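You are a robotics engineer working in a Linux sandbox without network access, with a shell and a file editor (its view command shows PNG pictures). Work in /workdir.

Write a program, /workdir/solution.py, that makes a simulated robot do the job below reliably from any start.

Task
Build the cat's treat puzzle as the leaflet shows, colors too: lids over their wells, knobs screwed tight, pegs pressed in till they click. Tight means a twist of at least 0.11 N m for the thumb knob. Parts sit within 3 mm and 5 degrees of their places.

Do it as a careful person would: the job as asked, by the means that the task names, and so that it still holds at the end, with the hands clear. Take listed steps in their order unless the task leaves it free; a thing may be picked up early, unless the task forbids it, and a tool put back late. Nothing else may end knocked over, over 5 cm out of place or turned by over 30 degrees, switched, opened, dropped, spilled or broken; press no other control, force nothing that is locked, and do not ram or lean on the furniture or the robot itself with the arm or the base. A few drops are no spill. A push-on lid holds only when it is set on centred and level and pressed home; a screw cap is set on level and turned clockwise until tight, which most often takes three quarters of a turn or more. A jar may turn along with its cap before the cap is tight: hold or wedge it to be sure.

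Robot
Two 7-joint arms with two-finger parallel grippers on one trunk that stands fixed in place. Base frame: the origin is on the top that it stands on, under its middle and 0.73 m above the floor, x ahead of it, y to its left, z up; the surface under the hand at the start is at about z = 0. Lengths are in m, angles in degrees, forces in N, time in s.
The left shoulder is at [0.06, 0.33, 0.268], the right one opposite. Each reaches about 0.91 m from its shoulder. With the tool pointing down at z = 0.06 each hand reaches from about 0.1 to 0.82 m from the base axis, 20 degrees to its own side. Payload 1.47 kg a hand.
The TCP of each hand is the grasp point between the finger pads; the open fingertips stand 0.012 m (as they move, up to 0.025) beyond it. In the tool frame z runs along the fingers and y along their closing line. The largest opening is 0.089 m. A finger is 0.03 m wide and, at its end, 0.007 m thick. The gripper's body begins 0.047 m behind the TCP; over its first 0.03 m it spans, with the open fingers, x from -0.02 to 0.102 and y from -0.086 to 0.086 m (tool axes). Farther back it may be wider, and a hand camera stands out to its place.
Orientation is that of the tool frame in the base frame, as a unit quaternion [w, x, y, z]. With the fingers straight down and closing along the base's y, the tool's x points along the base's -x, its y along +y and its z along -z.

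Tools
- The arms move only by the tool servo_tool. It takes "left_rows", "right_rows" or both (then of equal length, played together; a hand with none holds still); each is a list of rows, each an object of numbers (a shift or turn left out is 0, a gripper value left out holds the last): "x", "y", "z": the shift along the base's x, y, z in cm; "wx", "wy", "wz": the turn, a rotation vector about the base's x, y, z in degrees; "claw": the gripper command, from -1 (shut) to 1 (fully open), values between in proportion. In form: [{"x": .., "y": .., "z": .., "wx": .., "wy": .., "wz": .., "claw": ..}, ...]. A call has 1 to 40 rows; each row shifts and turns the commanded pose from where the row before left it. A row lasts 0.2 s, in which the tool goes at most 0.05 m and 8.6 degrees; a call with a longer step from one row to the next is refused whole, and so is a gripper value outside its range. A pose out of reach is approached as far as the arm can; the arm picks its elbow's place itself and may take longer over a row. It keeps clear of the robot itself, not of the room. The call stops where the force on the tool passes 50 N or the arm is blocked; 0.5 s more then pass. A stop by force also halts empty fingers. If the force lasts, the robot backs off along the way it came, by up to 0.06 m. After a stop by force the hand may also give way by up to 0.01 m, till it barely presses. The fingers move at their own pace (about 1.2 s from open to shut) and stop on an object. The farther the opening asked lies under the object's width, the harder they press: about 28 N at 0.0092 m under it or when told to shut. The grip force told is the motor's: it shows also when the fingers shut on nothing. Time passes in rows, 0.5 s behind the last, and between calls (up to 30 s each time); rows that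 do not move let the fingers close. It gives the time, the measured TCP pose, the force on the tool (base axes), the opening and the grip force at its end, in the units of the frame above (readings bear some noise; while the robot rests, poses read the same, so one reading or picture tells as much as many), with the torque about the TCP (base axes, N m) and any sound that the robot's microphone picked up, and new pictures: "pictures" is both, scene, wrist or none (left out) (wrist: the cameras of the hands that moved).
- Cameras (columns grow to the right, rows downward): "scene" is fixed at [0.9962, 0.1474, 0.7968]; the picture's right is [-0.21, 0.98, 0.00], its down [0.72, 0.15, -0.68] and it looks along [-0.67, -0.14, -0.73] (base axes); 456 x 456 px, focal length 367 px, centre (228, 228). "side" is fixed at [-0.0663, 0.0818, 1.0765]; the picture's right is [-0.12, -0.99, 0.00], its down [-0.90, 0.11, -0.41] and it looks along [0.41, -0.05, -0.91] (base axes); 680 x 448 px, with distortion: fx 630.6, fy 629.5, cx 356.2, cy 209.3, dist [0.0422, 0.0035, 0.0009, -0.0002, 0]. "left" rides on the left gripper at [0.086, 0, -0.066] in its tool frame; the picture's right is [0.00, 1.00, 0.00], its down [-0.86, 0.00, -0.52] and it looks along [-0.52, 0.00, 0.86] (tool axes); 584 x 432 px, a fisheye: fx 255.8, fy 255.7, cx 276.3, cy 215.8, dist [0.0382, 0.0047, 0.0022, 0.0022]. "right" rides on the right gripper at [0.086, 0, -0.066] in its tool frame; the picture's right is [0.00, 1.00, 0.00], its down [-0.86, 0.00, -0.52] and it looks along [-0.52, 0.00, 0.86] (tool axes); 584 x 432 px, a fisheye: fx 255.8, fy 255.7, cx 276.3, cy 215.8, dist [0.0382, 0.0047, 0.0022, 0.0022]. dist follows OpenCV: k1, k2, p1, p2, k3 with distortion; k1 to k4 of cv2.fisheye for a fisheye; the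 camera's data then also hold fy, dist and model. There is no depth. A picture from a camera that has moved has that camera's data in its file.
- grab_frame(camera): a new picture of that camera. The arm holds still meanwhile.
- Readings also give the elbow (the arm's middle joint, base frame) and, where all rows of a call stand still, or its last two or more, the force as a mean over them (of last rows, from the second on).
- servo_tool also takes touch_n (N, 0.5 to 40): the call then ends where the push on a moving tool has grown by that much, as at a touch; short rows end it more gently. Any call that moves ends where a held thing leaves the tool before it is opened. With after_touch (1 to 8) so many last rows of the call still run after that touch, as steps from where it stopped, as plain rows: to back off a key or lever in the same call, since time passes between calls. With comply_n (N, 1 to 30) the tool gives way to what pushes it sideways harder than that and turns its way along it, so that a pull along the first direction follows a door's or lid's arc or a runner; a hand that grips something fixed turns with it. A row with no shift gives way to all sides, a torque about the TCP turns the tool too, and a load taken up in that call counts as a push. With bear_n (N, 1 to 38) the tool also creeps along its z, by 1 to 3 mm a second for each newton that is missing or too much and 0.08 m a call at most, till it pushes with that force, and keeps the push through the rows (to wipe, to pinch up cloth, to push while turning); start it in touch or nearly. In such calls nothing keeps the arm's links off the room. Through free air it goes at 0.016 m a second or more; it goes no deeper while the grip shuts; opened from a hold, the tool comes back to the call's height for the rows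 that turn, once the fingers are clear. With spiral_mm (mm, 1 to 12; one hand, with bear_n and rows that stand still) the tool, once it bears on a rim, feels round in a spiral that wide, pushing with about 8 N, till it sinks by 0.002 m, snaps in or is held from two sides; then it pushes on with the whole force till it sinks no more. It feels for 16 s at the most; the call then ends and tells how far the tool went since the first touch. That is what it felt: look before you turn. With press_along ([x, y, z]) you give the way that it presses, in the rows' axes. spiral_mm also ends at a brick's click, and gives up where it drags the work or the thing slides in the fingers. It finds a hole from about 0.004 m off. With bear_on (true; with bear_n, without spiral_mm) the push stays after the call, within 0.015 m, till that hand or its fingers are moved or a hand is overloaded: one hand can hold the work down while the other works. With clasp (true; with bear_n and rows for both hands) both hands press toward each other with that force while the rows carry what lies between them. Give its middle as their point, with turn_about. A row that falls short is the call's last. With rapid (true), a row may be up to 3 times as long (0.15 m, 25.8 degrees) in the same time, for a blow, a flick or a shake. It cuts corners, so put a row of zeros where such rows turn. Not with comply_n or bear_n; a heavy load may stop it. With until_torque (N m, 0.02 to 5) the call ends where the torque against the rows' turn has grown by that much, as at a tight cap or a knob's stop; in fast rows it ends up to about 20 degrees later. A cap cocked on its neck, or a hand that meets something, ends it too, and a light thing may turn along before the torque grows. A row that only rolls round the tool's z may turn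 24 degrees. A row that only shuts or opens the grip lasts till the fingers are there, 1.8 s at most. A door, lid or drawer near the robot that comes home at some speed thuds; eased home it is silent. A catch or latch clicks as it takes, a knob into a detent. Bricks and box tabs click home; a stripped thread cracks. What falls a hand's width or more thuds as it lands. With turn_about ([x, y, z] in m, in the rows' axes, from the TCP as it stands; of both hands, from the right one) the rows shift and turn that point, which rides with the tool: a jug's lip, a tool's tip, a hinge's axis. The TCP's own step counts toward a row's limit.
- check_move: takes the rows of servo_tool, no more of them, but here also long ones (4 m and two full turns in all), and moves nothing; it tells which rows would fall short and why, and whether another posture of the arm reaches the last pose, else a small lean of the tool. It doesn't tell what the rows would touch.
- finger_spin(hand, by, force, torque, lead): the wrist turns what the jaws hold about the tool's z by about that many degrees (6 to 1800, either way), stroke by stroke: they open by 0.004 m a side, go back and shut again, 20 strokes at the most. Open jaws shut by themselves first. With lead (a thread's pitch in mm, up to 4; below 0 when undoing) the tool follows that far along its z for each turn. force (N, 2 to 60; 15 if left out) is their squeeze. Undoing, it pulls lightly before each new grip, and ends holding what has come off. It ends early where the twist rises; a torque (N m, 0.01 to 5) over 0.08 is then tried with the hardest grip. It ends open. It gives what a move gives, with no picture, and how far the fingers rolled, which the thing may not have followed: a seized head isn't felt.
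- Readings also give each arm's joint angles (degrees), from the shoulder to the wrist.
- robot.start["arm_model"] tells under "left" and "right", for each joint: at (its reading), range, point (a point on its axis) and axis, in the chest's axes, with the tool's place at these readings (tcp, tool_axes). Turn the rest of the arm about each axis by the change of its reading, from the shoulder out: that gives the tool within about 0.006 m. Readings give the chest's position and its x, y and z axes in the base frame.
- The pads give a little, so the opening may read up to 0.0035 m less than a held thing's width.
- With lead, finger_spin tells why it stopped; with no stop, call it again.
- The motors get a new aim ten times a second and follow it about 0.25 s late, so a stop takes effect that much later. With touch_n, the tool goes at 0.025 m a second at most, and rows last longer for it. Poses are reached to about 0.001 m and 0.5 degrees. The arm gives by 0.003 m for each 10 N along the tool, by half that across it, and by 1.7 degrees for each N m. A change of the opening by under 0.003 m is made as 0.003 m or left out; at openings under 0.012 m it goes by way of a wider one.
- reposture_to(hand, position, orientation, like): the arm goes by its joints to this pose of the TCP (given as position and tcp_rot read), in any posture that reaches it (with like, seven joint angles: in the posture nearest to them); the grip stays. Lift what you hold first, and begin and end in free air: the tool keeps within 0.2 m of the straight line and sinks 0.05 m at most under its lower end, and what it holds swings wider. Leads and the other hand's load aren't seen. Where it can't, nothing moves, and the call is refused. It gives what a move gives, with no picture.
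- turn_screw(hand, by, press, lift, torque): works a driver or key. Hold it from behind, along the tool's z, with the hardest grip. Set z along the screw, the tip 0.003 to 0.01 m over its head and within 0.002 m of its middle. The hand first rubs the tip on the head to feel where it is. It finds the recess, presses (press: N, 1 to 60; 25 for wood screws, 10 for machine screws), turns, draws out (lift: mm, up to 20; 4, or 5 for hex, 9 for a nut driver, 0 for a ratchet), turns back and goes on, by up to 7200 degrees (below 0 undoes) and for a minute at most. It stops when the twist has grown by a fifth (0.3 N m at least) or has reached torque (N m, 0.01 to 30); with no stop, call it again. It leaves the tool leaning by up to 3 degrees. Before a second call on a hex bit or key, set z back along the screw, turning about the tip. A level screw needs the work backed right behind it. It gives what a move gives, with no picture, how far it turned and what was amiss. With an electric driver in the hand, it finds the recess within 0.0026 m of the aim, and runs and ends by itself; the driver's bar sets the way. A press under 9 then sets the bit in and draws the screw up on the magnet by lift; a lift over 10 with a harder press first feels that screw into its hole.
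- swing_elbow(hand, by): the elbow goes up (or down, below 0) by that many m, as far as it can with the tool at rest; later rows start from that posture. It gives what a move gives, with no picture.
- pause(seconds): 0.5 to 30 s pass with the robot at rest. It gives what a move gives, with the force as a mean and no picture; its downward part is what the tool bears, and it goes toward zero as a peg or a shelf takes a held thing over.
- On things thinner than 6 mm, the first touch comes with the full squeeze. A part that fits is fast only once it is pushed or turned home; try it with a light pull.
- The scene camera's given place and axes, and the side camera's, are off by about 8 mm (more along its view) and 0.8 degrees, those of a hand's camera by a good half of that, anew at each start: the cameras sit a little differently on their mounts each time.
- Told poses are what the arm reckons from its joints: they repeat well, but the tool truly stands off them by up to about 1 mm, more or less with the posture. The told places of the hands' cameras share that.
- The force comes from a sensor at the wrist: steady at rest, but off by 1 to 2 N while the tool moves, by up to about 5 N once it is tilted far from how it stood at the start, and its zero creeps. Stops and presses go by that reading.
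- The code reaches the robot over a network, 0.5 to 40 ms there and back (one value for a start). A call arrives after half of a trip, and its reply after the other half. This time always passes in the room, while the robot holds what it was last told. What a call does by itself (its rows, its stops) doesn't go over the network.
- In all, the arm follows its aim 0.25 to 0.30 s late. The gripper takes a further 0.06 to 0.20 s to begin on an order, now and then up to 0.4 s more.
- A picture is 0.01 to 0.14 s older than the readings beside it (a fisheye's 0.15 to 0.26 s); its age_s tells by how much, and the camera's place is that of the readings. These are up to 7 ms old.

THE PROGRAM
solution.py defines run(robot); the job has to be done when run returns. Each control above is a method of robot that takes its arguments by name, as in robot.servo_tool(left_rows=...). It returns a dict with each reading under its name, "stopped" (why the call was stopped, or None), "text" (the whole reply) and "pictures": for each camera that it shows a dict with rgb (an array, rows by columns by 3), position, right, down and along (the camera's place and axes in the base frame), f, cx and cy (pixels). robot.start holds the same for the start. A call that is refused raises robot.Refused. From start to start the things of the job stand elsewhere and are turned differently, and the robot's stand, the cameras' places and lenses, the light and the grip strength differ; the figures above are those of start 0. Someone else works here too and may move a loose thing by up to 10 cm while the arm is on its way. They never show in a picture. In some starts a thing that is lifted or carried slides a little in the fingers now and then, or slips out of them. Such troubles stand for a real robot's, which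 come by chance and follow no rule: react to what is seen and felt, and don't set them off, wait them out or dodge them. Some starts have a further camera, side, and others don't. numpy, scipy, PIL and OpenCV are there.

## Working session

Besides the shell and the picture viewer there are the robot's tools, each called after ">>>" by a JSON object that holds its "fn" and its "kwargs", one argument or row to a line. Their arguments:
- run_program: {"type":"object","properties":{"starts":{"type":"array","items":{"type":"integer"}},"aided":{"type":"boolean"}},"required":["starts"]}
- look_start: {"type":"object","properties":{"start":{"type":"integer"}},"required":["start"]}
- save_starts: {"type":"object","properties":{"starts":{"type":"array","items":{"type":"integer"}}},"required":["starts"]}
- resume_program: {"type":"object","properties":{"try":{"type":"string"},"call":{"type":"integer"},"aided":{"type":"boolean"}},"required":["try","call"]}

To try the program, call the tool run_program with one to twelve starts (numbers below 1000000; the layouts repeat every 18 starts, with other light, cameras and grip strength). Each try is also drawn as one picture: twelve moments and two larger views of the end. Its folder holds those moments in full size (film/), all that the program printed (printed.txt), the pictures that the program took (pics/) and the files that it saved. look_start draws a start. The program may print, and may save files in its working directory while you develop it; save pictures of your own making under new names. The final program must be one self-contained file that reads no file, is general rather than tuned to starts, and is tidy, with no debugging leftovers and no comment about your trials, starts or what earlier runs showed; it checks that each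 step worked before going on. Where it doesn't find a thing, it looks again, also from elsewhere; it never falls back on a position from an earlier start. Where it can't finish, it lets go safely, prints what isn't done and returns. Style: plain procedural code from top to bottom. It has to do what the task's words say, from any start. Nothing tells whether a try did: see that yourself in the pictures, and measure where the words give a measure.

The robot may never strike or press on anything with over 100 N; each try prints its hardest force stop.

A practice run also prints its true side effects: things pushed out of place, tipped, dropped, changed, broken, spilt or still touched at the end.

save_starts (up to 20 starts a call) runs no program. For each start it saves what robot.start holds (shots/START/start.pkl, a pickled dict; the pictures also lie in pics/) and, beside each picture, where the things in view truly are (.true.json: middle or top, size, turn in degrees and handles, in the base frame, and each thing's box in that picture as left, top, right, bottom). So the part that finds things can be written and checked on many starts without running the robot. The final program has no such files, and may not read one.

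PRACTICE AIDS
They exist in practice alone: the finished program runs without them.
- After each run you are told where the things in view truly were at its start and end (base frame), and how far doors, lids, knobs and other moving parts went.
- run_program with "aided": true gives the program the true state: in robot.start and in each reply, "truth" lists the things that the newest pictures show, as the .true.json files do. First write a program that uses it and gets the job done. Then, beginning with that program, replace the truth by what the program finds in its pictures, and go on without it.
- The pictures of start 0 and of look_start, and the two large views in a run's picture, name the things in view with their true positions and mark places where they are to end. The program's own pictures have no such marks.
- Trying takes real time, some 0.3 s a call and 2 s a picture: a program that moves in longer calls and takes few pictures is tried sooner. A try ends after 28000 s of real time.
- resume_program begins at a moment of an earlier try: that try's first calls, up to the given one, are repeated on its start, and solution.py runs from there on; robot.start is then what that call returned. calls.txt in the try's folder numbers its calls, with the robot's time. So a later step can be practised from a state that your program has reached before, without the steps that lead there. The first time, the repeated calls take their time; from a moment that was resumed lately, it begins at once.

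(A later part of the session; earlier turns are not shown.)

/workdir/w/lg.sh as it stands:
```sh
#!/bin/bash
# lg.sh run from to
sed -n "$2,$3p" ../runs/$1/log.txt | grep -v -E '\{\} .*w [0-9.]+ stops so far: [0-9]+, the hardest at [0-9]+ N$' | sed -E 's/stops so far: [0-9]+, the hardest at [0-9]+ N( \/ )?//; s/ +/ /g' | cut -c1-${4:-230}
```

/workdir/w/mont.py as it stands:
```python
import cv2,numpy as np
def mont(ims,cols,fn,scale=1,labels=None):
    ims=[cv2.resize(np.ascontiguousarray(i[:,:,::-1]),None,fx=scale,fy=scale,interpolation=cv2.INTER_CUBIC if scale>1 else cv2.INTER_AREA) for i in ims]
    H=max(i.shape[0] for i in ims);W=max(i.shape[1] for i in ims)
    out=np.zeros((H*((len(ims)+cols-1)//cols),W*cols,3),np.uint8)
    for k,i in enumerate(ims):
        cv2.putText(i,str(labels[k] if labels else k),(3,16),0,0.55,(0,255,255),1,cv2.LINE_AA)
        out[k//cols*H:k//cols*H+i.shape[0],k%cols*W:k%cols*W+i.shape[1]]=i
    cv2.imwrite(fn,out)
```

```bash
cd /workdir/w && cat lib.py | head -60; cat t78.py; cat src/30_scene.py
```

```text
import glob,os,pickle,json,time,types
_d=os.path.dirname(os.path.abspath(__file__))
exec(''.join(open(f).read() for f in sorted(glob.glob(_d+'/src/*.py'))))
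from mont import mont
np.set_printoptions(precision=4,suppress=True,linewidth=200)
def fake(s):
    st=pickle.load(open(f'{_d}/../shots/{s}/start.pkl','rb'))
    state.update(robot=types.SimpleNamespace(start=st,Refused=KeyError),reading=st,mount={h:np.zeros(6) for h in HANDS},chest=(np.array(st['chest position']),np.array(st['chest axes']).T))
    begin(state['robot'])
    return st
def truth(s):
    T={}
    for f in sorted(glob.glob(f'{_d}/../shots/{s}/pics/*.true.json')):
        for t in json.load(open(f))['things']: T[(t['name'],tuple(t['centre']))]=t
    return list(T.values())
def ortho(v,x0,x1,y0,y1,z,res,grid=None):
    X,Y=np.meshgrid(np.arange(x1,x0,-res),np.arange(y1,y0,-res),indexing='ij')
    uv=pixels_of(v,np.stack([X,Y,X*0+z],-1)).astype(np.float32)
    im=cv2.remap(v['rgb'],uv[...,0],uv[...,1],cv2.INTER_CUBIC)
    if grid:
        n=int(round(grid/res));im[::n,::4]=(255,0,0);im[::4,::n]=(255,0,0)
    return im
def old(d):
    h=d[1];q=Rotation.from_matrix(d[3][1]).as_quat()
    state['reading']={h+'_position':d[3][0],h+'_tcp_rot':[q[3],*q[:3]],h+'_width':d[4]}
    return as_view(h,d[2])
def draw(im,v,P,col=(0,255,0),sc=1,off=(0,0),line=False):
    uv=(pixels_of(v,P)-off+0.5)*sc-0.5
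    if line: cv2.polylines(im,[np.round(uv*16).astype(np.int32)],True,col,1,cv2.LINE_AA,4)
    else:
        for u in uv: cv2.circle(im,tuple(int(a) for a in np.round(u*16)),12,col,-1,cv2.LINE_AA,4)
def tri(obs):
    A=np.zeros((3,3));b=np.zeros(3)
    for v,uv in obs:
        d=rays_of(v,np.array(uv,float));M=np.eye(3)-np.outer(d,d);A+=M;b+=M@v['pose'][0]
    return np.linalg.solve(A,b)
def crop(v,P,half=55,sc=3):
    u=np.round(pixels_of(v,np.array(P))).astype(int);im=cv2.copyMakeBorder(v['rgb'],200,200,200,200,0)[u[1]+200-half:u[1]+200+half,u[0]+200-half:u[0]+200+half]
    return cv2.resize(im,None,fx=sc,fy=sc,interpolation=cv2.INTER_CUBIC),u-half
NAMES={'treat cup':'cup','swivel lid':'lid','forked post':'post','tipping drum':'drum','tall peg':'tall peg','short peg':'short peg','thumb knob':'knob'}
def true_pose(t):
    k=NAMES[t['name']];c=np.array(t['centre'])
    if 'peg' in k: R=turn(0,0,t['yaw'])@turn(t['tilt'],0,0)
    else: R=turn(0,0,t['yaw']+180*(k=='lid'))
    off=np.array([0.0165 if k=='lid' else 0,0,KINDS[k]['height']/2])
    return c-R@off,R

def outline(im,v,part,sc=1,off=(0,0),col=(0,255,0)):
    K=KINDS[part['kind']];p=part['pose']
    for c,P in K['pieces']:
        W=placed(p,P);h=cv2.convexHull(pixels_of(v,W).astype(np.float32),returnPoints=False)[:,0];W=W[h]
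        W=np.vstack([np.linspace(a,b,5,endpoint=False) for a,b in zip(W,np.roll(W,-1,0))]);draw(im,v,W,col,sc,off,True)
    for c,r in K['holes']: draw(im,v,placed(p,ring(r)+c),(255,0,255),sc,off,True)
def shown(v,part,half=65,sc=2):
    im,off=crop(v,middle_of(part),half,sc);outline(im,v,part,sc,off);return im
def versus(part,T):
    c=middle_of(part);t=min([t for t in T if NAMES.get(t['name'])==part['kind']],key=lambda t:np.linalg.norm(c-t['centre']))
    R=part['pose'][1]
    if 'peg' in part['kind']: dy=wrapped(heading(R[:,2])-t['yaw']-90,180);dt=abs(tilt_of(R[:,2])-90)-abs(t['tilt']-90)
    else: dy=0 if part['kind'] in('cup','knob') else wrapped(heading(R[:,0])-t['yaw']-180*(part['kind']=='lid'),360 if part['kind']=='lid' else 180);dt=tilt_of(R[:,2])-t['tilt']
from sets import *
import sys
v=loadview(sys.argv[1],int(sys.argv[2]));asat(v)
im=np.full((700,1200,3),255,np.uint8)
def px(p): l=placed(inverse(state['board']),p);return (int(600-l[1]*1100),int(380-l[0]*1100))
for b in ground()[1:]+fixtures():
    P=placed(b[0],box_points(-b[1],b[1],1));cv2.polylines(im,[cv2.convexHull(np.array([px(p) for p in P]))],True,(0,0,0))
for p in state['parts']:
    for c,P in KINDS[p['kind']]['pieces']: cv2.polylines(im,[cv2.convexHull(np.array([px(q) for q in placed(p['pose'],P)]))],True,(0,150,0) if 'seat' in p else (255,0,0))
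    if 'seat' not in p: cv2.putText(im,p['kind'],px(middle_of(p)),0,0.4,(0,0,255));print(p['kind'],middle_of(p),round(tilt_of(p['pose'][1][:,2])))
save(im)
# ---------------------------------------------------------------- keeping clear of things

def solid(pose, centre, half, is_round=False):
    """A box, or a cylinder about z, with its middle at a point of the given frame."""
    return (placed(pose, np.array(centre, float)), pose[1]), np.array(half, float), is_round


def distance_to(body, points):
    (position, rotation), half, is_round = body
    local = (points - position) @ rotation
    if is_round:
        over = np.c_[np.hypot(local[:, 0], local[:, 1]) - half[0], np.abs(local[:, 2]) - half[2]]
    else:
        over = np.abs(local) - half
    return np.linalg.norm(np.maximum(over, 0), axis=1) + np.minimum(over.max(1), 0)


def ground():
    """What parts may lie on: the table, the mat and the base."""
    return [solid(state["board"], (0, 0, -MAT_THICKNESS - 0.1), (3, 3, 0.1)),
            solid(state["board"], (0, 0, -0.05), (*MAT_HALF, 0.05)),
            solid(state["base"], (0, 0, -0.05), (*BASE[0], 0.05))]


def leaflet_pose():
    return chained(state["board"], (LEAFLET_FOOT, turn(0, LEAFLET_LEAN, 0)))


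def leaflet_solids(niche=0.0):
    """The leaflet and the space that it overhangs, less a niche at both sides."""
    return [solid(leaflet_pose(), (0.009, 0, 0.153), (0.009, LEAFLET_HALF, 0.155)),
            solid(leaflet_pose(), (0.05, 0, 0.153), (0.05, LEAFLET_HALF - niche, 0.155)),
            solid(state["board"], (0.35, 0, 0.07), (0.05, LEAFLET_HALF - niche, 0.09))]


def uprights():
    """The studs, the camera pole and the arms' own columns."""
    room = (np.zeros(3), np.eye(3))
    bodies = [solid(state["base"], (*xy, 0), (0.005, 0.005, STUD_HEIGHT), True) for xy in STUDS]
    bodies.append(solid(room, (0, 0, 0.4), (0.06, 0.06, 0.4), True))
    for x, y, z in state["shoulder"].values():
        bodies += [solid(room, (x, y, 0), (0.065, 0.065, 0.02), True), solid(room, (x, y, 0), (0.048, 0.048, z), True),
                   solid(room, (x, y, z), (0.08, 0.08, 0.08), True)]
    return bodies


def racks():
    return [solid(state["board"], top - [0, 0, 0.02], (*half, 0.02))
            for top, half in ((RACK_TOP, RACK[0]), (STAND_TOP, STAND_HALF))]


def solids_of(part):
    return [solid(part["pose"], *body) for body in KINDS[part["kind"]]["solids"]]


def obstacles(*ignored, niche=0.0):
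    """What stands on the ground: the fixed things, and all parts that are not in a hand but for the ignored ones."""
    skipped = [*ignored, *state["held"].values()]
    parts = [part for part in state["parts"] if not any(part is other for other in skipped)]
    return (racks() + leaflet_solids(niche) + uprights() + [solid(state["board"], *box) for box in GEAR]
            + [body for part in parts for body in solids_of(part)])


def hand_solids(tool, opening):
    return [solid(tool, (low + high) / 2, np.abs(high - low) / 2) for low, high in hand_boxes(opening)]


def surroundings(hand, *ignored):
    """All that a hand has to keep clear of; till the parts are found, also wherever they might be."""
    other = OTHER[hand]
    bodies = ground() + obstacles(*ignored) + hand_solids(tool_pose(other), opening_of(other))
    if other in state["held"]:
        bodies += solids_of(state["held"][other])
    if not state["surveyed"]:
        bodies.append(solid(state["board"], (0, 0, 0), (1, 1, TALLEST_LOOSE)))
    return bodies


@functools.lru_cache(maxsize=64)
def hand_points(opening):
    boxes = hand_boxes(opening)
    return np.vstack([box_points(low, high, 0.006 if k < 4 else 0.014 if k < 14 else 0.03)
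                      for k, (low, high) in enumerate(boxes)])


def clearance(points, bodies, enough=0.05):
    """The least distance between the points and the bodies, up to what is enough."""
    low, high = points.min(0) - enough, points.max(0) + enough
    least = enough
    for body in bodies:
        extent = np.abs(body[0][1]) @ body[1]
        if (body[0][0] + extent > low).all() and (body[0][0] - extent < high).all():
            least = min(least, distance_to(body, points).min())
    return least


def moving_points(hand, opening=None):
    """The hand, as it is or opened this far, and what it holds, in the tool frame."""
    points = hand_points(opening_of(hand))
    if opening is not None:
        points = np.vstack([points, hand_points(opening)])
    part = state["held"].get(hand)
    if part is not None:
        points = np.vstack([points, placed(part["grip"], KINDS[part["kind"]]["outline"])])
    return points


def along(poses, step=0.02, swing=10.0):
    """Closely spaced poses on the straight lines through the given ones."""
    for start, end in zip(poses, poses[1:]):
        shift, rotation = end[0] - start[0], turn_between(start[1], end[1])
        count = 1 + int(max(np.linalg.norm(shift) / step, np.linalg.norm(rotation) / swing))
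        for share in np.arange(1, count + 1) / count:
            yield start[0] + share * shift, turn(share * rotation) @ start[1]


def route(hand, goal, opening):
    """The lowest clear way to the goal, up, over and down, if need be with the hand plumb: its room and its poses."""
    start, points, bodies = tool_pose(hand), moving_points(hand, opening), surroundings(hand)
    lowest = min(start[0][2], goal[0][2])
    best = (-np.inf, None)
    for plumb in (False, True):
        for height in np.arange(lowest, max(0.36, lowest + 0.01), 0.015):
            first, last = (shifted(pose, UP * max(0.0, height - pose[0][2])) for pose in (start, goal))
            if best[0] > 0.005 and min(posture_room(hand, first), posture_room(hand, last)) < 0:
                break
            over = ([first, plumbed(first), *winding(hand, plumbed(first), plumbed(last)), last] if plumb
                    else [first, *winding(hand, first, last)])
            room = ROUTE_ROOM
            for pose in itertools.chain([first, last], along(over)):
                room = min(room, clearance(placed(pose, points), bodies, ROUTE_ROOM))
                if room <= best[0] + 0.001 * np.sign(best[0]):
                    break
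            else:
                best = (room, over + [goal])
            if best[0] > ROUTE_ROOM - 0.001:
                break
        if best[0] > 0.005:
            break
    return best


def go(hand, goal, opening=None):
    """Follows the route to the goal, by touch if it is tight; tells why it stopped early, or None."""
    raise_elbow(hand)
    room, poses = route(hand, goal, opening)
    if room < clearance(placed(tool_pose(hand), moving_points(hand)), surroundings(hand), 0.0) - 0.003:
        return "no clear way"
    step, swing = (0.025, 7.0) if hand in state["held"] else (0.04, 8.0)
    care = {} if room > 0.002 else {"touch_n": 2 * TOUCH}
    return move(hand, *poses, step=step, swing=swing, opening=opening, **care)


def travel(hand, goal, opening=None):
    """Takes the hand to the goal, if need be from a fresh posture; tells whether it got there."""
    if not go(hand, goal, opening) and not near(hand, goal):
        park(hand)
        go(hand, goal, opening)
    return near(hand, goal)


def posture_room(hand, pose):
    """How far the tightest joint stays from its end at this pose, in the usual posture."""
    joints = easy_joints(hand, pose)
    return -90.0 if joints is None else joint_room(hand, joints)


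def effort(hand, pose):
    """How far the arm's joints have to turn to get to the pose."""
    joints = easy_joints(hand, pose)
    return np.inf if joints is None else float(np.abs(joints - reading(hand, "joint angles")).max())


def park(hand):
    """Takes the hand out of the other's way, to its own end of the board, with the arm in its usual posture."""
    goal = (state["shoulder"][hand] * [1, 1, 0] + [0.34, 0.10 * SIDE[hand], 0.30], pointing(180))
    if not near(hand, goal, 0.02, 10):
        go(hand, goal)
        raise_elbow(hand)
    if effort(hand, goal) > 70 and tool_pose(hand)[0][2] > 0.2:
        x, y, z, w = Rotation.from_matrix(goal[1]).as_quat()
        with contextlib.suppress(state["robot"].Refused):
            command("reposture_to", hand=hand, position=goal[0].tolist(), orientation=[w, x, y, z],
                    like=easy_joints(hand, goal).tolist())


def hidden_from(position, target, bodies):
    sight = np.linspace(position, target + unit(position - target) * 0.015, 40)
    return clearance(sight, bodies, 0.01) < 0.003


def viewpoints(hand, target, distance, ignored=(), pitches=(-20, 0, 15), apart_from=None):
    """Clear poses from which the hand's camera sees the target, the handiest first."""
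    points, bodies, screens = moving_points(hand), surroundings(hand), obstacles(*ignored)
    options = []
    for yaw, pitch in itertools.product(range(0, 360, 30), pitches):
        pose = looking_at(target, distance, yaw, pitch)
        camera = placed(pose, CAMERA_IN_TOOL)
        if clearance(placed(pose, points), bodies, 0.02) >= 0.02 and posture_room(hand, pose) > 8:
            cost = effort(hand, pose) + 300 * hidden_from(camera, np.asarray(target), screens)
            if apart_from is not None:
                parallax = angle_between(camera - target, placed(apart_from, CAMERA_IN_TOOL) - target)
                cost += 0.5 * turn_apart(pose, apart_from) + 12 * max(0.0, 35 - parallax)
            options.append((cost, pose))
    return [pose for _, pose in sorted(options, key=lambda option: option[0])]


# ---------------------------------------------------------------- finding the base and the board

def find_base(views):
    """Sets the base's rough pose from the picture that shows it best; tells whether one does."""
    heights = [MAT_THICKNESS + BASE_THICKNESS]
    matches = [match_plate(view, BASE, (0.4, 0.0), 0.3, np.arange(0, 360, 4), heights) for view in views]
    pose, score = max(matches, key=lambda match: match[1])
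    state["base"] = pose
    state["board"] = shifted(pose, -UP * BASE_THICKNESS)
    return score > 0.4


def calibrate(hand):
    """Looks at the base from several sides to find where the hand's camera really sits.

    Gives the base's pose as this arm reckons it and the pictures, or None.
    """
    sightings = []
    tours = [(0, -22, 0.26), (50, 18, 0.27), (100, -25, 0.22), (170, -12, 0.25), (110, 20, 0.28), (60, -10, 0.22),
             (20, 5, 0.28), (140, -15, 0.28)]
    for yaw, pitch, distance in tours:
        yaw = SIDE[hand] * yaw + heading(state["base"][1][:, 0])
        pose = looking_at(state["base"][0], distance, yaw, pitch)
        if posture_room(hand, pose) > 5 and travel(hand, pose):
            view = shoot(hand)
            sighting = sight_base(view)
            if sighting is not None:
                sightings.append((view, sighting[1]))
        if len(sightings) >= 5:
            pose, error = fit_mount(hand, sightings)
            if error < 0.3:
                return pose, [mounted(view, state["mount"][hand]) for view, _ in sightings]
    return None


def find_board(hand):
    """Sets the board's pose from its peg rack; tells whether the rack was seen."""
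    guess = placed(state["board"], RACK_TOP)
    yaw = heading(state["base"][1][:, 0])
    for distance in (0.26, 0.34):
        for pose in viewpoints(hand, guess, distance, pitches=(-20,))[:3]:
            if not travel(hand, pose):
                continue
            view = shoot(hand)
            rack, score = match_plate(view, RACK, guess, 0.12, yaw + np.arange(-30, 31, 2), [guess[2]])
            rack, (edges,) = fit_rims([view], rack, rims_of(RACK), [open_pixels(view)], (4, 3, 2),
                                      np.array([0, 0, 3e3, 1e5, 1e5, 0]))
            if score > 0.4 and len(edges[0]) > 100:
                state["board"] = chained((rack[0] * [1, 1, 0] + guess * UP, rack[1]), (-RACK_TOP, np.eye(3)))
                return True
    return False


def begin(robot):
    start = robot.start
    state.clear()
    state.update({"robot": robot, "reading": start, "parts": [], "held": {}, "surveyed": False,
                  "lost at": None, "heard": "", "failed grasps": [],
                  "faults": (robot.Refused, ValueError, cv2.error),
                  "balance": {hand: (0.0, 0.0, 130.0) for hand in HANDS},
                  "mount": {hand: np.zeros(6) for hand in HANDS},
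                  "chest": (np.array(start["chest position"]), np.array(start["chest axes"]).T)})
    state["shoulder"] = {hand: arm_at(hand, np.zeros(7))[1][0] for hand in HANDS}
```

```bash
cd /workdir/w && python3 - <<'E'
import pickle,cv2,numpy as np
ims=[]
for n in (86,87,89,90):
    d,s=pickle.load(open(f'../runs/023_start8/view{n}.pkl','rb'))
    im=cv2.imdecode(d['rgb'],1)[:,:,::-1]
    ims.append(cv2.resize(im[60:400,90:490],None,fx=1.8,fy=1.8,interpolation=cv2.INTER_CUBIC))
cv2.imwrite('/tmp/a.png',np.vstack([np.hstack(ims[:2]),np.hstack(ims[2:])]))
E
```

```text
(no output)
```

View /tmp/a.png

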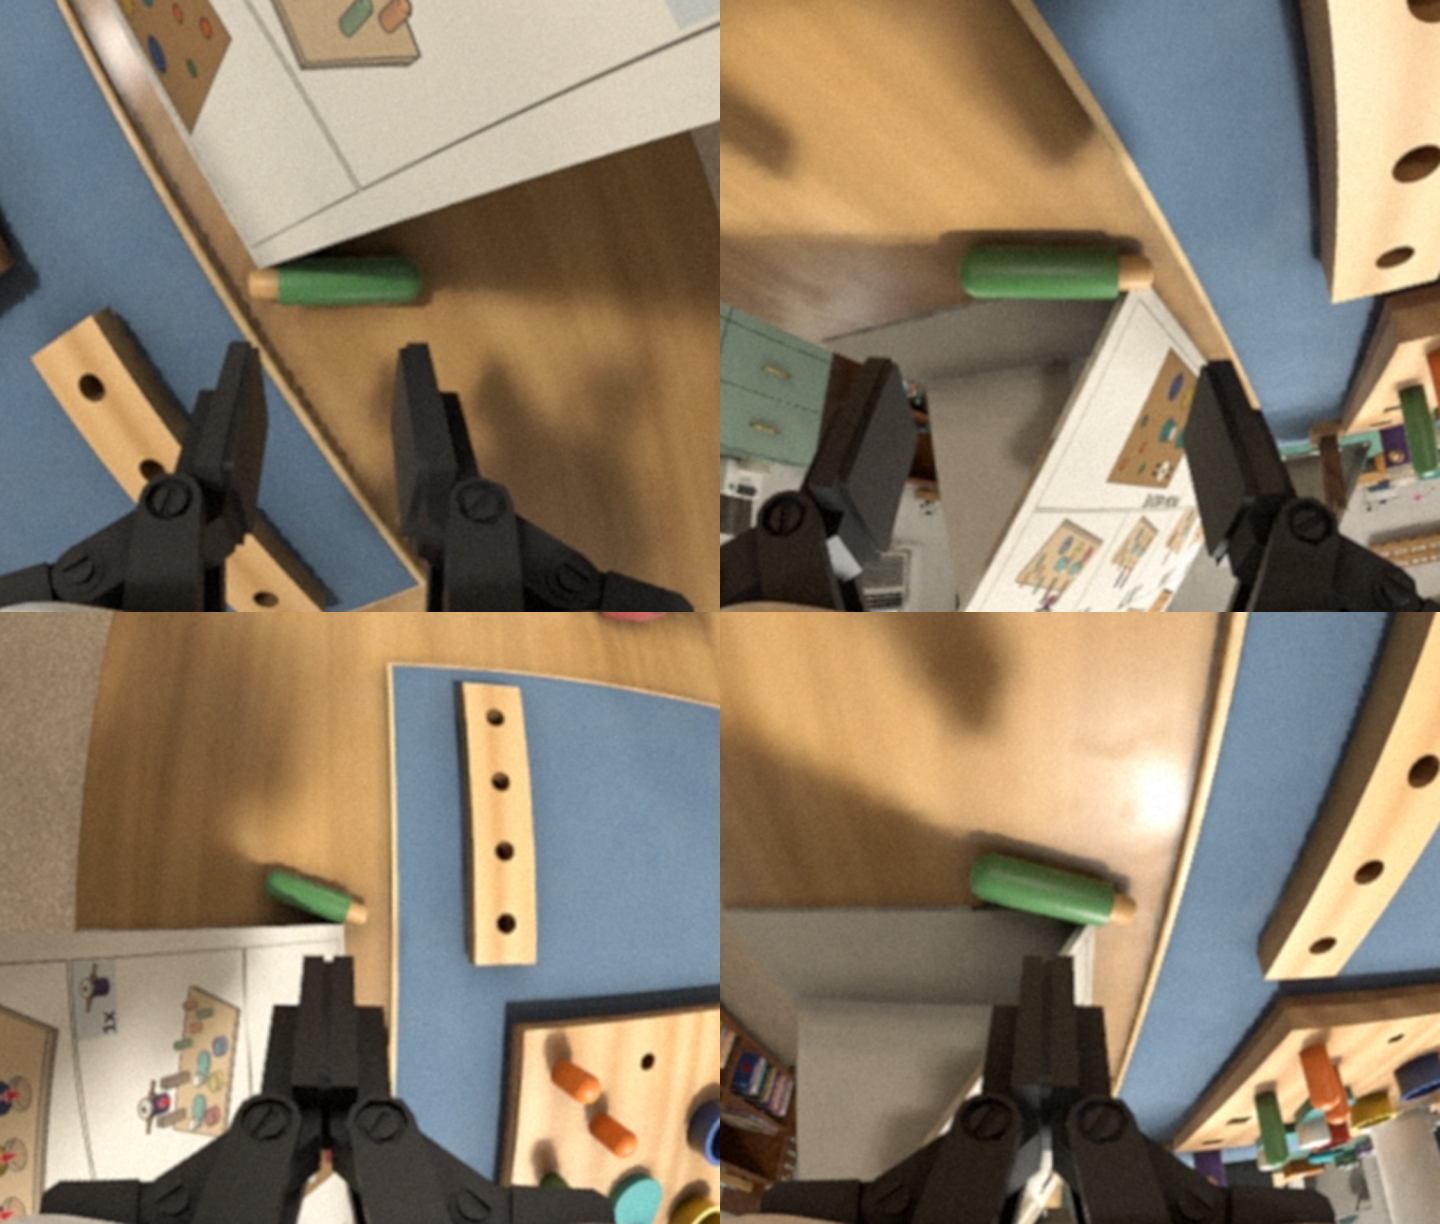

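```bash
cd /workdir/w && ls; cat sets.py; cat ed.py; cat src/45_find.py
```

```text
a.py
b.py
ba.py
base.py
cal0.pkl
cal_all.pkl
data0.pkl
data12.pkl
data5.pkl
dev_collect.py
dev_e1.py
dev_e2.py
dev_e3.py
dev_e4.py
dev_e5.py
dev_goals.py
dev_log.py
dev_post.py
dev_r8.py
dev_res.py
dr.sh
e1.py
e10.py
e11.py
e12.py
e13.py
e14.py
e15.py
e16.py
e17.py
e18.py
e19.py
e2.py
e20.py
e21.py
e22.py
e3.py
e4.py
e5.py
ed.py
ev.sh
fing.pkl
geo.py
grips.py
inhand.pkl
kin.py
lg.sh
lib.py
mk.sh
mont.py
o1
o2
sets.py
shapefit.py
src
src_v1
src_v2
src_v3
src_v4
src_v5
t1.py
t10.py
t11.py
t12.py
t13.py
t14.py
t15.py
t2.py
t20.py
t21.py
t22.py
t23.py
t24.py
t25.py
t26.py
t27.py
t28.py
t29.py
t3.py
t30.py
t31.py
t32.py
t33.py
t4.py
t40.py
t41.py
t42.py
t43.py
t44.py
t45.py
t46.py
t47.py
t48.py
t49.py
t5.py
t50.py
t51.py
t52.py
t53.py
t54.py
t55.py
t56.py
t57.py
t58.py
t59.py
t6.py
t60.py
t61.py
t62.py
t63.py
t64.py
t65.py
t66.py
t67.py
t7.py
t70.py
t71.py
t72.py
t73.py
t74.py
t75.py
t76.py
t77.py
t78.py
t79.py
t8.py
t80.py
t81.py
t82.py
t83.py
t84.py
t85.py
t86.py
t87.py
t9.py
v.png
v0.png
v12.png
v2.png
v5.png
v_cup.png
v_drum.png
v_knob.png
v_lid.png
v_post.png
vs.pkl
wide0.pkl
wide1.pkl
from lib import *
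import re
RUNS=['011_start0']+[f'013_start{s}' for s in (1,2,4,5,6,8,10,12)]
def pairs(run,kind=None):
    """(view numbers) used in each confirmed / sits_right call"""
    out=[];cur=[];k=None
    for l in open(f'../runs/{run}/log.txt'):
        if '> pick' in l or '> sits_right' in l:
            cur=[];k=re.search(r'<\w+ ([a-z ]+?) \[',l).group(1);mid=np.array(re.search(r'\[(.*?)\]',l).group(1).split(),float);what='pick' if 'pick' in l else 'sit'
        elif ' shoot ' in l and k: cur.append(int(l.split()[-1]))
        elif k and ('< pick' in l or '< sits_right' in l):
            if len(cur)>=2 and (kind is None or kind in k): out.append((what,k,mid,cur[:2]))
            k=None
    return out
def true_part(v,kind,mid):
    c=[t for t in v['truth'] if NAMES.get(t['name'])==kind]
    if not c: return None,None
    t=min(c,key=lambda t:np.linalg.norm(mid-t['centre']))
    p=min([p for p in state['parts'] if p['kind']==kind],key=lambda p:np.linalg.norm(middle_of(p)-t['centre']))
    return p,t
import re
def sub(f,a,b,c=1):
    s=open('src/'+f).read();assert a in s,(f,a);open('src/'+f,'w').write(s.replace(a,b) if c==0 else s.replace(a,b,c))
def redef(f,name,new):
    s=open('src/'+f).read();m=re.search(r'^def '+name+r'\(.*?\n(?=\n\n|\Z)',s,re.S|re.M);assert m,(f,name)
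    s=s[:m.start()]+(new.strip('\n')+'\n'+s[m.end():] if new else s[m.end()+2:])
    open('src/'+f,'w').write(s)
# ---------------------------------------------------------------- finding the parts

def floor_under(point):
    """The height of the table, the mat or the base under the point."""
    tops = [(body[0][0][2] + body[1][2], body) for body in ground()]
    return max(top for top, body in tops if distance_to(body, np.array([[*point[:2], top - 0.001]]))[0] < 0)


def leans_at(point):
    """The tilts that a part may have here: none, or outward over an edge of the mat nearby."""
    local = placed(inverse(state["board"]), point)[:2]
    leans = [np.eye(3)]
    for k in np.flatnonzero(np.abs(np.abs(local) - MAT_HALF) < 0.03):
        leans.append(turn(15 * np.sign(local[k]) * np.cross(UP, state["board"][1][:, k])))
    return leans


def paint_body(mask, view, part, value=1):
    for _, points in KINDS[part["kind"]]["body"]:
        paint_hull(mask, view, placed(part["pose"], points), value)


def overlap(view, part, mask, usable):
    """How well the part's coloured body covers a mask, where the picture is usable."""
    drawn = np.zeros(mask.shape, np.uint8)
    paint_body(drawn, view, part)
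    x, y, width, height = cv2.boundingRect(drawn)
    window = np.s_[max(y - 5, 0):y + height + 5, max(x - 5, 0):x + width + 5]
    drawn, mask = (drawn[window] > 0) & usable[window], mask[window] > 0
    return (drawn & mask).sum() / ((drawn | mask).sum() + 20)


def guesses_at(view, pixel, kind, colour, rest, yaws):
    """The ways in which such a part could rest with the middle of its coloured body at this pixel."""
    shape = KINDS[kind]
    height = (rest @ shape["heart"])[2] - (shape["outline"] @ rest.T)[:, 2].min()
    spot = points_at_height(view, pixel, state["board"][0][2] + height)
    for k, lean in enumerate(leans_at(spot)):
        floor = state["board"][0][2] - 0.002 if k else floor_under(spot)
        for yaw in yaws:
            rotation = lean @ turn(0, 0, yaw) @ rest
            position = points_at_height(view, pixel, floor + height) - rotation @ shape["heart"]
            yield {"kind": kind, "colour": colour, "pose": (position, rotation)}


def varied(guesses, count):
    """The first few guesses whose orientations differ clearly."""
    chosen = []
    for guess in guesses:
        if len(chosen) < count and all(turn_apart(guess["pose"], other["pose"]) > 14 for other in chosen):
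            chosen.append(guess)
    return chosen


def in_work_area(point):
    x, y, _ = placed(inverse(state["board"]), point)
    return -MAT_HALF[0] - 0.09 < x < MAT_HALF[0] + 0.19 and -MAT_HALF[1] - 0.2 < y < MAT_HALF[1] + 0.09


def merit(part):
    return part["score"] + 0.3 * part["cover"]


def candidates_in(view, kind, colour, fallen):
    """Unknown parts of this kind and colour that the picture shows; fallen ones may lie in any way."""
    shape, usable = KINDS[kind], open_pixels(view)
    mask = (np.any([tints_of(view)[tint or colour] > 128 for tint, _ in shape["body"]], 0) & usable).astype(np.uint8)
    mask = cv2.morphologyEx(cv2.morphologyEx(mask, cv2.MORPH_OPEN, np.ones((2, 2))), cv2.MORPH_CLOSE, np.ones((3, 3)))
    for part in state["parts"]:
        if not part.get("doubted"):
            paint_body(mask, view, part, 0)
    mask = cv2.morphologyEx(mask, cv2.MORPH_OPEN, np.ones((3, 3)))
    _, labels, stats, centres = cv2.connectedComponentsWithStats(mask)
    standing = leaflet_solids() + uprights()
    found = []
    for k in 1 + np.argsort(-stats[1:, cv2.CC_STAT_AREA])[:25]:
        spot = points_at_height(view, centres[k], state["board"][0][2] + shape["height"] / 3)
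        distance = np.linalg.norm(spot - view["pose"][0])
        size = stats[k, cv2.CC_STAT_AREA] * (distance / view["f"]) ** 2 / shape["area"]
        if not (0.15 < size < 4 and distance < 0.5 and in_work_area(spot) and in_sight(view, spot[None], standing)[0]):
            continue
        blob = np.argwhere(labels == k)[:, ::-1].astype(float)
        spread = np.linalg.svd(blob - centres[k], full_matrices=False)
        lengthwise = spread[2][0] * spread[1][0] / np.sqrt(len(blob))
        seeds = [centres[k]] + ([centres[k] + lengthwise, centres[k] - lengthwise] if size > 1.3 else [])
        fits = []
        for rest in shape["rests"][:None if fallen else 1]:
            guesses = [guess for seed in seeds for guess in guesses_at(view, seed, kind, colour, *rest)]
            for guess in guesses:
                guess["cover"] = overlap(view, guess, mask, usable)
            guesses = sorted((guess for guess in guesses if guess["cover"] > 0.2), key=lambda guess: -guess["cover"])
            fits += [fitted(guess, [view], (8, 4, 2), (0.02, 0.02, 0.002, 4, 4, 30))
                     for guess in varied(guesses, 12 if kind == "drum" else 6)]
        for fit in fits:
            fit["cover"] = overlap(view, fit, mask, usable)
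        found += sorted(fits, key=merit)[-1:]
    return [part for part in found if part["cover"] > 0.3 and part["score"] > 0.2]


def loose_parts(kind, colour):
    return [part for part in state["parts"] if (part["kind"], part["colour"]) == (kind, colour) and "seat" not in part]


def forget(part):
    state["parts"] = [other for other in state["parts"] if other is not part]


def missing(kind, colour):
    sure = [part for part in state["parts"] if (part["kind"], part["colour"]) == (kind, colour)
            and not part.get("doubted")]
    return KINDS[kind]["colours"].count(colour) - len(sure)


def convincing(fit):
    return fit["score"] > LEAST_SCORE and min(sorted(fit["scores"])[-2:]) > 0.7 * LEAST_SCORE


def take_stock(views, fallen=False):
    """Looks for all missing parts in the pictures, and enters those that fit in two of them or more."""
    for kind, colour in dict.fromkeys((kind, colour) for kind in KINDS for colour in KINDS[kind]["colours"]):
        if missing(kind, colour) <= 0:
            continue
        doubted = [part for part in loose_parts(kind, colour) if part.get("doubted")]
        guesses = sorted((part for view in views for part in candidates_in(view, kind, colour, fallen)),
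                         key=merit, reverse=True)
        seen, fits = [], []
        for part in [dict(part, cover=0.3) for part in doubted] + guesses:
            if len(seen) < 8 and sum(apart(part, other) < 0.015 for other in seen) < 2 + len(doubted):
                seen.append(part)
                showing = sorted((view for view in views if share_seen(view, part) > 0.5),
                                 key=lambda view: np.linalg.norm(view["pose"][0] - middle_of(part)))
                fits += [best_fit(part, showing[:3])] if len(showing) > 1 else []
        for fit in sorted(fits, key=merit, reverse=True):
            taken = any(distance_to(body, middle_of(fit)[None])[0] < 0.002
                        for part in state["parts"] if not part.get("doubted") for body in solids_of(part))
            if missing(kind, colour) > 0 and convincing(fit) and not taken:
                doubted.sort(key=lambda part: apart(part, fit))
                if doubted:
                    forget(doubted.pop(0))
                state["parts"].append({key: fit[key] for key in ("kind", "colour", "pose", "score")})


def doubt(part):
    """Marks a part that is not where it was seen last."""
    part["doubted"] = True
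    state["lost at"] = middle_of(part)


def notice(view, but):
    """Checks the other loose parts near the camera against a new picture, and doubts those that have gone."""
    for part in state["parts"]:
        if "seat" in part or part is but or part.get("doubted") or part["score"] < GOOD_SCORE:
            continue
        if np.linalg.norm(middle_of(part) - view["pose"][0]) < 0.3 and share_seen(view, part) > 0.7:
            if fitted(part, [view], (4, 2), (0.002, 0.002, 0.001, 3, 3, 5))["score"] < 0.6 * LEAST_SCORE:
                doubt(part)


def look_at(hand, target, distance, **options):
    """A picture of the target from a handy viewpoint, or None."""
    for farther, pitches in ((0.0, options.pop("pitches", (-20, 0, 15))), (0.06, (-35, -10, 25)), (0.14, (-35, 0, 25))):
        for pose in viewpoints(hand, target, distance + farther, pitches=pitches, **options)[:3]:
            if travel(hand, pose):
                return shoot(hand)
    return None


def tour(hand):
    """Pictures of the hand's end of the board."""
    spots = [(-0.12, 0.22), (-0.06, 0.40), (0.13, 0.38), (0.10, 0.20)]
    views = [look_at(hand, placed(state["board"], (x, SIDE[hand] * y, 0)), 0.27, pitches=(-25,)) for x, y in spots]
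    return [view for view in views if view is not None]


def survey():
    """Calibrates both cameras and finds the board and the parts; tells whether that worked."""
    views = []
    for hand in HANDS:
        park(OTHER[hand])
        calibration = calibrate(hand)
        if calibration is None:
            return False
        state["base"], pictures = calibration
        state["board"] = shifted(state["base"], -UP * BASE_THICKNESS)
        if hand == "right" and not find_board(hand):
            return False
        views += pictures[::2] + tour(hand)
    take_stock(views)
    state["surveyed"] = True
    return True
```

```bash
cd /workdir/w && ./lg.sh 023_start15 1160 1282 170 | grep -v -E "rims|height_over" | cut -c1-170 | head -90
```

```text
 710 1464.0 < lower_in True cpu0.0 
 712 1466.7 > sits_right (left,<white drum [0.4336 0.1219 0.0947] tilt0.1 yaw-90.1>)
 714 1467.8 shoot left 117
 717 1471.8 shoot left 118
 717 1471.8 measure_base True [0.3654 0.0506 0.0341] [ 0.07 -0.01 -0.19]
 717 1471.8 fit sits_right [0.21 0.16] -40 moved [ 2. 2.5 -0.1] [ 0. -0. -2.8]
 717 1471.8 fit best_fit [0.27 0.14] -32 moved [1.7 2.2 0.2] [-1.7 -1.8 -1.4]
 717 1471.8 fit best_fit [0.37 0.27] 13 moved [ 0.3 -2.5 9.6] [-7.2 -0.8 -2.9]
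 717 1471.8 fit best_fit [0.4 0.33] 33 moved [ 0. -4. 9.9] [-9.3 -1.1 -8.7]
 717 1471.8 fit best_fit [0.36 0.33] 27 moved [ 0. -4. 9.9] [-9.4 -0.6 -2.4]
 717 1471.8 fit best_fit [0.37 0.35] 34 moved [-0. -3.9 10. ] [-9.2 -0.7 -4. ]
 717 1471.8 fit best_fit [0.37 0.31] 25 moved [-0. -4.1 10. ] [-9.4 0.1 5.6]
 717 1471.8 fit best_fit [0.39 0.33] 32 moved [-0. -4.1 9.9] [-9.5 0.3 7.4]
 717 1471.8 fit best_fit [0.41 0.34] 38 moved [ 0. -4.1 10. ] [-9.3 -0.5 -0. ]
 717 1471.8 fit best_fit [0.43 0.37] 46 moved [ 0. -4. 9.9] [-9.3 -0.6 -2.7]
 720 1476.3 shoot left 119
 720 1476.3 measure_base True [0.3655 0.0508 0.0341] [ 0.07 -0.01 -0.15]
 720 1476.3 fit sits_right [0.22 0.16 0.27] -39 moved [ 1.6 3.4 -0. ] [ 0. -0. -2.3]
 720 1476.3 fit best_fit [0.53 0.33 0.48] 102 moved [ 0.2 -3.3 9.8] [-8.1 -0.5 0.1]
 720 1476.3 fit best_fit [0.4 0.33 0.37] 51 moved [ 0.2 -4. 9.9] [-9.1 -0.7 -3.4]
 720 1476.3 fit best_fit [0.36 0.32 0.34] 36 moved [ 0.2 -3.9 9.9] [-9. -0.8 -4.2]
 720 1476.3 fit best_fit [0.35 0.33 0.35] 39 moved [ 0.1 -4.2 9.8] [-9.5 -0.6 -3.8]
 720 1476.3 fit best_fit [0.36 0.35 0.35] 46 moved [ 0.1 -4. 9.8] [-9.3 -0.6 -4. ]
 720 1476.3 fit best_fit [0.36 0.31 0.35] 37 moved [ 0. -4.2 9.8] [-9.6 0.2 5.2]
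 720 1476.3 fit best_fit [0.39 0.33 0.34] 43 moved [ 0.1 -4.2 9.8] [-9.5 0.4 7.6]
 720 1476.3 fit best_fit [0.4 0.34 0.36] 50 moved [ 0.2 -4.1 9.8] [-9.4 -0.2 1. ]
 720 1476.3 fit best_fit [0.39 0.35 0.39] 56 moved [ 0.2 -3.6 9.7] [-8.5 -0.5 -1.1]
 720 1476.3 < sits_right False cpu2.6 
 720 1476.3 doubt DOUBT <white drum [0.4337 0.1225 0.0944] tilt0.1 yaw-90.1>
 720 1476.3 < set_in False cpu3.6 
 720 1476.3 > search ()
 725 1481.2 shoot left 120
 728 1484.6 shoot left 121
 728 1484.6 FORGET <white drum [0.4337 0.1225 0.0944] tilt0.1 yaw-90.1>
 728 1484.6 FOUND <white drum [0.434 0.1178 0.1044] tilt10.2 yaw-89.9> 0.54
 728 1484.6 < search None cpu3.3 
 728 1484.6 best_grasp left <white drum [0.434 0.1178 0.1044] tilt10.2 yaw-89.9> <build w0.042 c0.14 room10.0 op0.054> [[0.4337 0.1239 0.1382] tilt10.2 yaw90.1]
 728 1484.6 > pick (left,<white drum [0.434 0.1178 0.1044] tilt10.2 yaw-89.9>,<step drum white [0.068 0.072 0.025]>,<build w0.042 c0.14 room10.0 op0.054>)
 731 1490.5 shoot left 122
 731 1490.5 fit best_fit [0.62] 74 moved [0.1 0.1 0. ] [0.4 0. 0.3]
 731 1490.5 fit best_fit [0.46] 37 moved [-0.1 0.1 0.5] [0.5 0.8 5.1]
 731 1490.5 fit best_fit [0.43] 33 moved [-0.2 0.1 0.5] [ 0.5 -0.4 -1.9]
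 731 1490.5 fit best_fit [0.4] 26 moved [-0.1 0. 0.3] [ 0.4 -0.4 -2. ]
 731 1490.5 fit best_fit [0.41] 26 moved [-0.1 0.1 0.3] [ 0.4 -0.2 -1. ]
 731 1490.5 fit best_fit [0.42] 29 moved [-0.2 0.1 0.5] [ 0.6 -0.9 -4.6]
 731 1490.5 fit best_fit [0.41] 26 moved [-0. 0.1 0.3] [ 0.6 -0.2 -0.8]
 731 1490.5 fit best_fit [0.43] 31 moved [-0.1 0.1 0.4] [ 0.5 -0.2 -0.6]
 731 1490.5 fit best_fit [0.43] 30 moved [-0.2 0.1 0.6] [ 0.4 -0. 0.5]
 731 1490.5 fit confirmed [0.15] -13 moved [-0.7 -3. -0. ] [ 0. -0. -0.6]
 731 1490.5 confirmed True <white drum [0.4341 0.1179 0.1044] tilt9.8 yaw-89.6>
 731 1490.5 best_grasp left <white drum [0.4341 0.1179 0.1044] tilt9.8 yaw-89.6> <build w0.042 c0.00 room10.0 op0.054> [[0.4338 0.1238 0.1383] tilt9.8 yaw90.4]
 734 1496.0 shoot left 123
 734 1496.0 fit best_fit [0.61 0.55] 124 moved [-0.3 -0. 0.3] [ 0.1 0.2 -0. ]
 734 1496.0 fit best_fit [0.45 0.38] 55 moved [-0.3 -0. 0.3] [0.1 0.6 2.2]
 734 1496.0 fit best_fit [0.44 0.36] 51 moved [-0.3 -0. 0.3] [ 0.1 -0.7 -4.6]
 734 1496.0 fit best_fit [0.4 0.35] 38 moved [-0.3 -0. 0.3] [0.1 0.6 1.8]
 734 1496.0 fit best_fit [0.4 0.35] 39 moved [-0.4 0. 0.3] [ 0.2 0.1 -1. ]
 734 1496.0 fit best_fit [0.42 0.34] 40 moved [-0.4 -0. 0.4] [ 0.2 -0.5 -4.5]
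 734 1496.0 fit best_fit [0.41 0.36] 41 moved [-0.4 0. 0.3] [0.1 0.8 3.1]
 734 1496.0 fit best_fit [0.43 0.36] 46 moved [-0.3 0. 0.3] [0.2 0.3 0.5]
 734 1496.0 fit best_fit [0.42 0.39] 51 moved [-0.4 0. 0.3] [0.2 0.3 0.6]
 734 1496.0 fit confirmed [0.15 0.13] -20 moved [ 0.7 -2.9 -0. ] [-0. 0. 1.3]
 734 1496.0 confirmed True <white drum [0.4338 0.1179 0.1047] tilt9.7 yaw-89.6>
 734 1496.0 best_grasp left <white drum [0.4338 0.1179 0.1047] tilt9.7 yaw-89.6> <build w0.042 c0.00 room10.0 op0.054> [[0.4336 0.1237 0.1386] tilt9.7 yaw90.4]
 734 1496.0 > close_on (left,<white drum [0.4338 0.1179 0.1047] tilt9.7 yaw-89.6>,<build w0.042 c0.00 room10.0 op0.054>)
 736 1500.4 * servo_tool left {'touch_n': 4} [0.4329 0.1244 0.1389] F [-0.3 0.8 0.5] w 0.0536 
 737 1502.0 < close_on True cpu0.0 grip [ 0.7547 0. 70.3009] axis [ 0.0009 -0.0032 -1. ] x [ 1. -0.0006 0.0009]
 737 1502.0 > lift (left,0.025)
 738 1503.4 * servo_tool left {'comply_n': 2} [0.433 0.1246 0.1391] F [0. 1. 0.2] w 0.0413 
 739 1505.3 * servo_tool left {'touch_n': 4} [0.4331 0.1246 0.1644] F [-0.3 0.7 -0.5] w 0.0413 
 739 1505.3 < lift True cpu0.0 
 739 1505.3 < pick <build w0.042 c0.00 room10.0 op0.054> cpu1.4 
 739 1505.3 > set_in (left,<step drum white [0.068 0.072 0.025]>)
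 739 1505.3 > line_up (left,<step drum white [0.068 0.072 0.025]>)
 742 1508.8 shoot left 124
 742 1508.8 fit fitted_across [0.55] 71 moved [-0.4 0.1 0. ] [-0.1 0. -0.3]
 742 1508.8 fit fitted_across [0.55] 71 moved [-0.4 -0. -0. ] [-0.4 0. -0.2]
 742 1508.8 measure_grip True grip [ 0.8163 0.184 70.2859] axis [-0.0016 -0.0033 -1. ] x [ 1. 0.0039 -0.0017]
 742 1508.8 measure_base True [0.3656 0.0501 0.0342] [ 0.07 -0.01 -0.13]
 745 1511.6 < line_up [[0.068 0.072 0.025] tilt180.0 yaw90.0] cpu0.7 
 745 1511.6 > lower_in (left,[[0.068 0.072 0.025] tilt180.0 yaw90.0],<step drum white [0.068 0.072 0.025]>)
 746 1514.0 * servo_tool left {'touch_n': 4} [0.4344 0.1226 0.1304] F [-0.3 1. 0.2] w 0.0413 stopped in row 9 (left hand): TOUCH
 746 1514.0 < lower_in True cpu0.0 
 748 1516.5 > sits_right (left,<white drum [0.4337 0.1219 0.0946] tilt0.1 yaw-90.1>)
 750 1517.6 shoot left 125
 753 1521.6 shoot left 126
 753 1521.6 measure_base True [0.3657 0.0501 0.0343] [ 0.07 -0.01 -0.12]
 753 1521.6 fit sits_right [0.52 0.53] 97 moved [0.6 0.3 0.4] [ 0. -0. 0.]
 753 1521.6 fit best_fit [0.52 0.54] 99 moved [0.6 0.2 0.8] [ 0.2 -0.2 0.1]
 753 1521.6 fit best_fit [0.42 0.42] 54 moved [0.6 0.3 0.8] [ 0.5 -0.3 0.4]
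```

```bash
cd /workdir/w && ./lg.sh 023_start15 1128 1161 200 | grep -v -E "best_fit" | cut -c1-200; cat dev_r8.py; cat dev_res.py | head -30; grep -n "def loadview" -A22 lib.py
```

```text
 692 1439.6 fit confirmed [0.67 0.7 ] 175 moved [-0.1 -0. 0.4] [-0. -0. 0.]
 692 1439.6 confirmed True <white drum [0.335 0.3346 0.0439] tilt0.1 yaw11.2>
 692 1439.6 best_grasp left <white drum [0.335 0.3346 0.0439] tilt0.1 yaw11.2> <build w0.042 c0.02 room10.0 op0.054> [[0.335 0.3346 0.0783] tilt0.1 yaw-168.8]
 692 1439.6 > close_on (left,<white drum [0.335 0.3346 0.0439] tilt0.1 yaw11.2>,<build w0.042 c0.02 room10.0 op0.054>)
 696 1445.5 * servo_tool left {'touch_n': 4} [0.3348 0.3342 0.0787] F [ 0. 0.9 -0.1] w 0.054 
 697 1446.9 < close_on True cpu0.0 grip [ 0.297 0. 70.1906] axis [-0.0006 -0.0008 -1. ] x [ 1. -0.0011 -0.0006]
 697 1446.9 > lift (left,0.025)
 698 1448.4 < lift True cpu0.0 
 698 1448.4 < pick <build w0.042 c0.02 room10.0 op0.054> cpu1.3 
 698 1448.4 > set_in (left,<step drum white [0.068 0.072 0.025]>)
 698 1448.4 > line_up (left,<step drum white [0.068 0.072 0.025]>)
 701 1455.6 shoot left 116
 701 1455.6 fit fitted_across [0.53] 65 moved [-0.1 0.2 0.1] [ 0.1 -0.2 -0.2]
 701 1455.6 fit fitted_across [0.53] 66 moved [-0.1 0.2 0.2] [ 0.3 -0.2 -0.3]
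 701 1455.6 measure_grip True grip [ 0.1662 -0.0644 70.1199] axis [ 0.0008 0.0021 -1. ] x [1. 0.0031 0.0008]
 701 1455.6 rims [37] of [38]
 701 1455.6 measure_base True [0.3654 0.0501 0.0343] [ 0.07 -0.01 -0.13]
 704 1458.5 < line_up [[0.068 0.072 0.025] tilt180.0 yaw90.0] cpu0.9 
 704 1458.5 > lower_in (left,[[0.068 0.072 0.025] tilt180.0 yaw90.0],<step drum white [0.068 0.072 0.025]>)
 704 1458.5 height_over 22.0
 705 1460.0 * servo_tool left {'touch_n': 4} [0.433 0.122 0.1435] F [-0.2 1.1 0.5] w 0.0413 stopped in row 5 (left hand): TOUCH
 705 1460.0 height_over 14.0
 705 1460.0 > push (left,10)
 706 1460.8 p [0.4329 0.1218 0.1432] [0.4 1.2 4.3]
 707 1461.5 p [0.4327 0.1225 0.1414] [0.7 1.6 5.7]
 708 1462.2 p [0.4327 0.1232 0.1386] [0.4 1.3 5.3]
 709 1462.9 p [0.4329 0.1226 0.1382] [-0.5 4.3 11.7]
 710 1464.0 p [0.4329 0.1229 0.1385] [0. 1.1 0.7]
 710 1464.0 < push None cpu0.0 
 710 1464.0 height_over 9.0
 710 1464.0 height_over 9.0
def run(robot):
  try:
    state['robot']=robot;state['reading']=robot.start
    restore(robot,'013_start8',43)
    if 'arm_model' not in robot.start:
        robot.start['arm_model']=pickle.load(open('/workdir/shots/8/start.pkl','rb'))['arm_model']
    cup=[p for p in state['parts'] if p['colour']=='red'][0]
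    cup['pose']=(np.array([0.26,0.2458,0.0091]),turn(0,0,35.8))
    ax=np.array([0.3415,0.0001,-0.9399]);x=np.array([-0.9073,0.261,-0.3296])
    cup.update(grip=(np.array([-10.3456,0,50.551])/1000,np.array([x,np.cross(ax,x),ax]).T),width=0.042);state['held']['left']=cup
    def play2(hand,rows,**o):
        for k in range(0,len(rows),2):
            r=_command('servo_tool',**{hand+'_rows':rows[k:k+2]},pictures='scene',**o)
            d=[t for t in r['truth'] if 'drum' in t['name']]
            t=tool_pose(hand)
            L(t[0],round(heading(-t[1][:,0])),reading(hand,'contact_force'),[(q['centre'],q['tilt']) for q in d],round(clearance(placed(t,hand_points(opening_of(hand))),solids_of([p for p in state['parts'] if p['kind']=='drum'][0]),0.2),3),reading(hand,'joint angles'))
            if r['stopped']: return r['stopped']
    globals()['play']=play2
    put_down('left')
    look_at('left',middle_of(cup),0.169,ignored=[cup],apart_from=backed((np.array([0.3435,0.2512,0.0554]),pointing(5.8)),0.06))
  except Exception: print(traceback.format_exc())
def restore(robot,run,n):
    begin(robot) if 'arm_model' in robot.start else None
    d,st=pickle.load(open(f'/workdir/runs/{run}/view{n}.pkl','rb'))
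    state.update(st);state['robot']=robot;state['reading']=robot.start
def show(r): L(' | '.join(l for l in r['text'].split('\n') if not any(k in l for k in('elbow','joint angles','chest'))), [k for k in r if not k.startswith(('left','right','chest'))])
65:def loadview(run,n,start=None):
66-    import re
67-    d,st=pickle.load(open(f'{_d}/../runs/{run}/view{n}.pkl','rb'))
68-    if 'robot' not in state: fake(int(re.search(r'start(\d+)',run).group(1))%18 if start is None else start)
69-    state.update(st);d['rgb']=cv2.imdecode(d['rgb'],1);return d
70-def tilt_of(a): return angle_between(a,UP)
71-def save(im,name='v.png'): cv2.imwrite(_d+'/'+name,im[...,::-1])
72-def asat(v):
73-    state['reading']=dict(state['reading'])
74-    for h in HANDS:
75-        q=Rotation.from_matrix(v['hands'][h][0][1]).as_quat()
76-        state['reading'].update({h+'_position':v['hands'][h][0][0],h+'_tcp_rot':[q[3],*q[:3]],h+'_width':v['hands'][h][1]})
77-import __main__
78-class Refused(Exception): pass
79-__main__.Refused=Refused
80-def fixtures(): return racks()+leaflet_solids()+uprights()+[solid(state['board'],*b) for b in GEAR]
```

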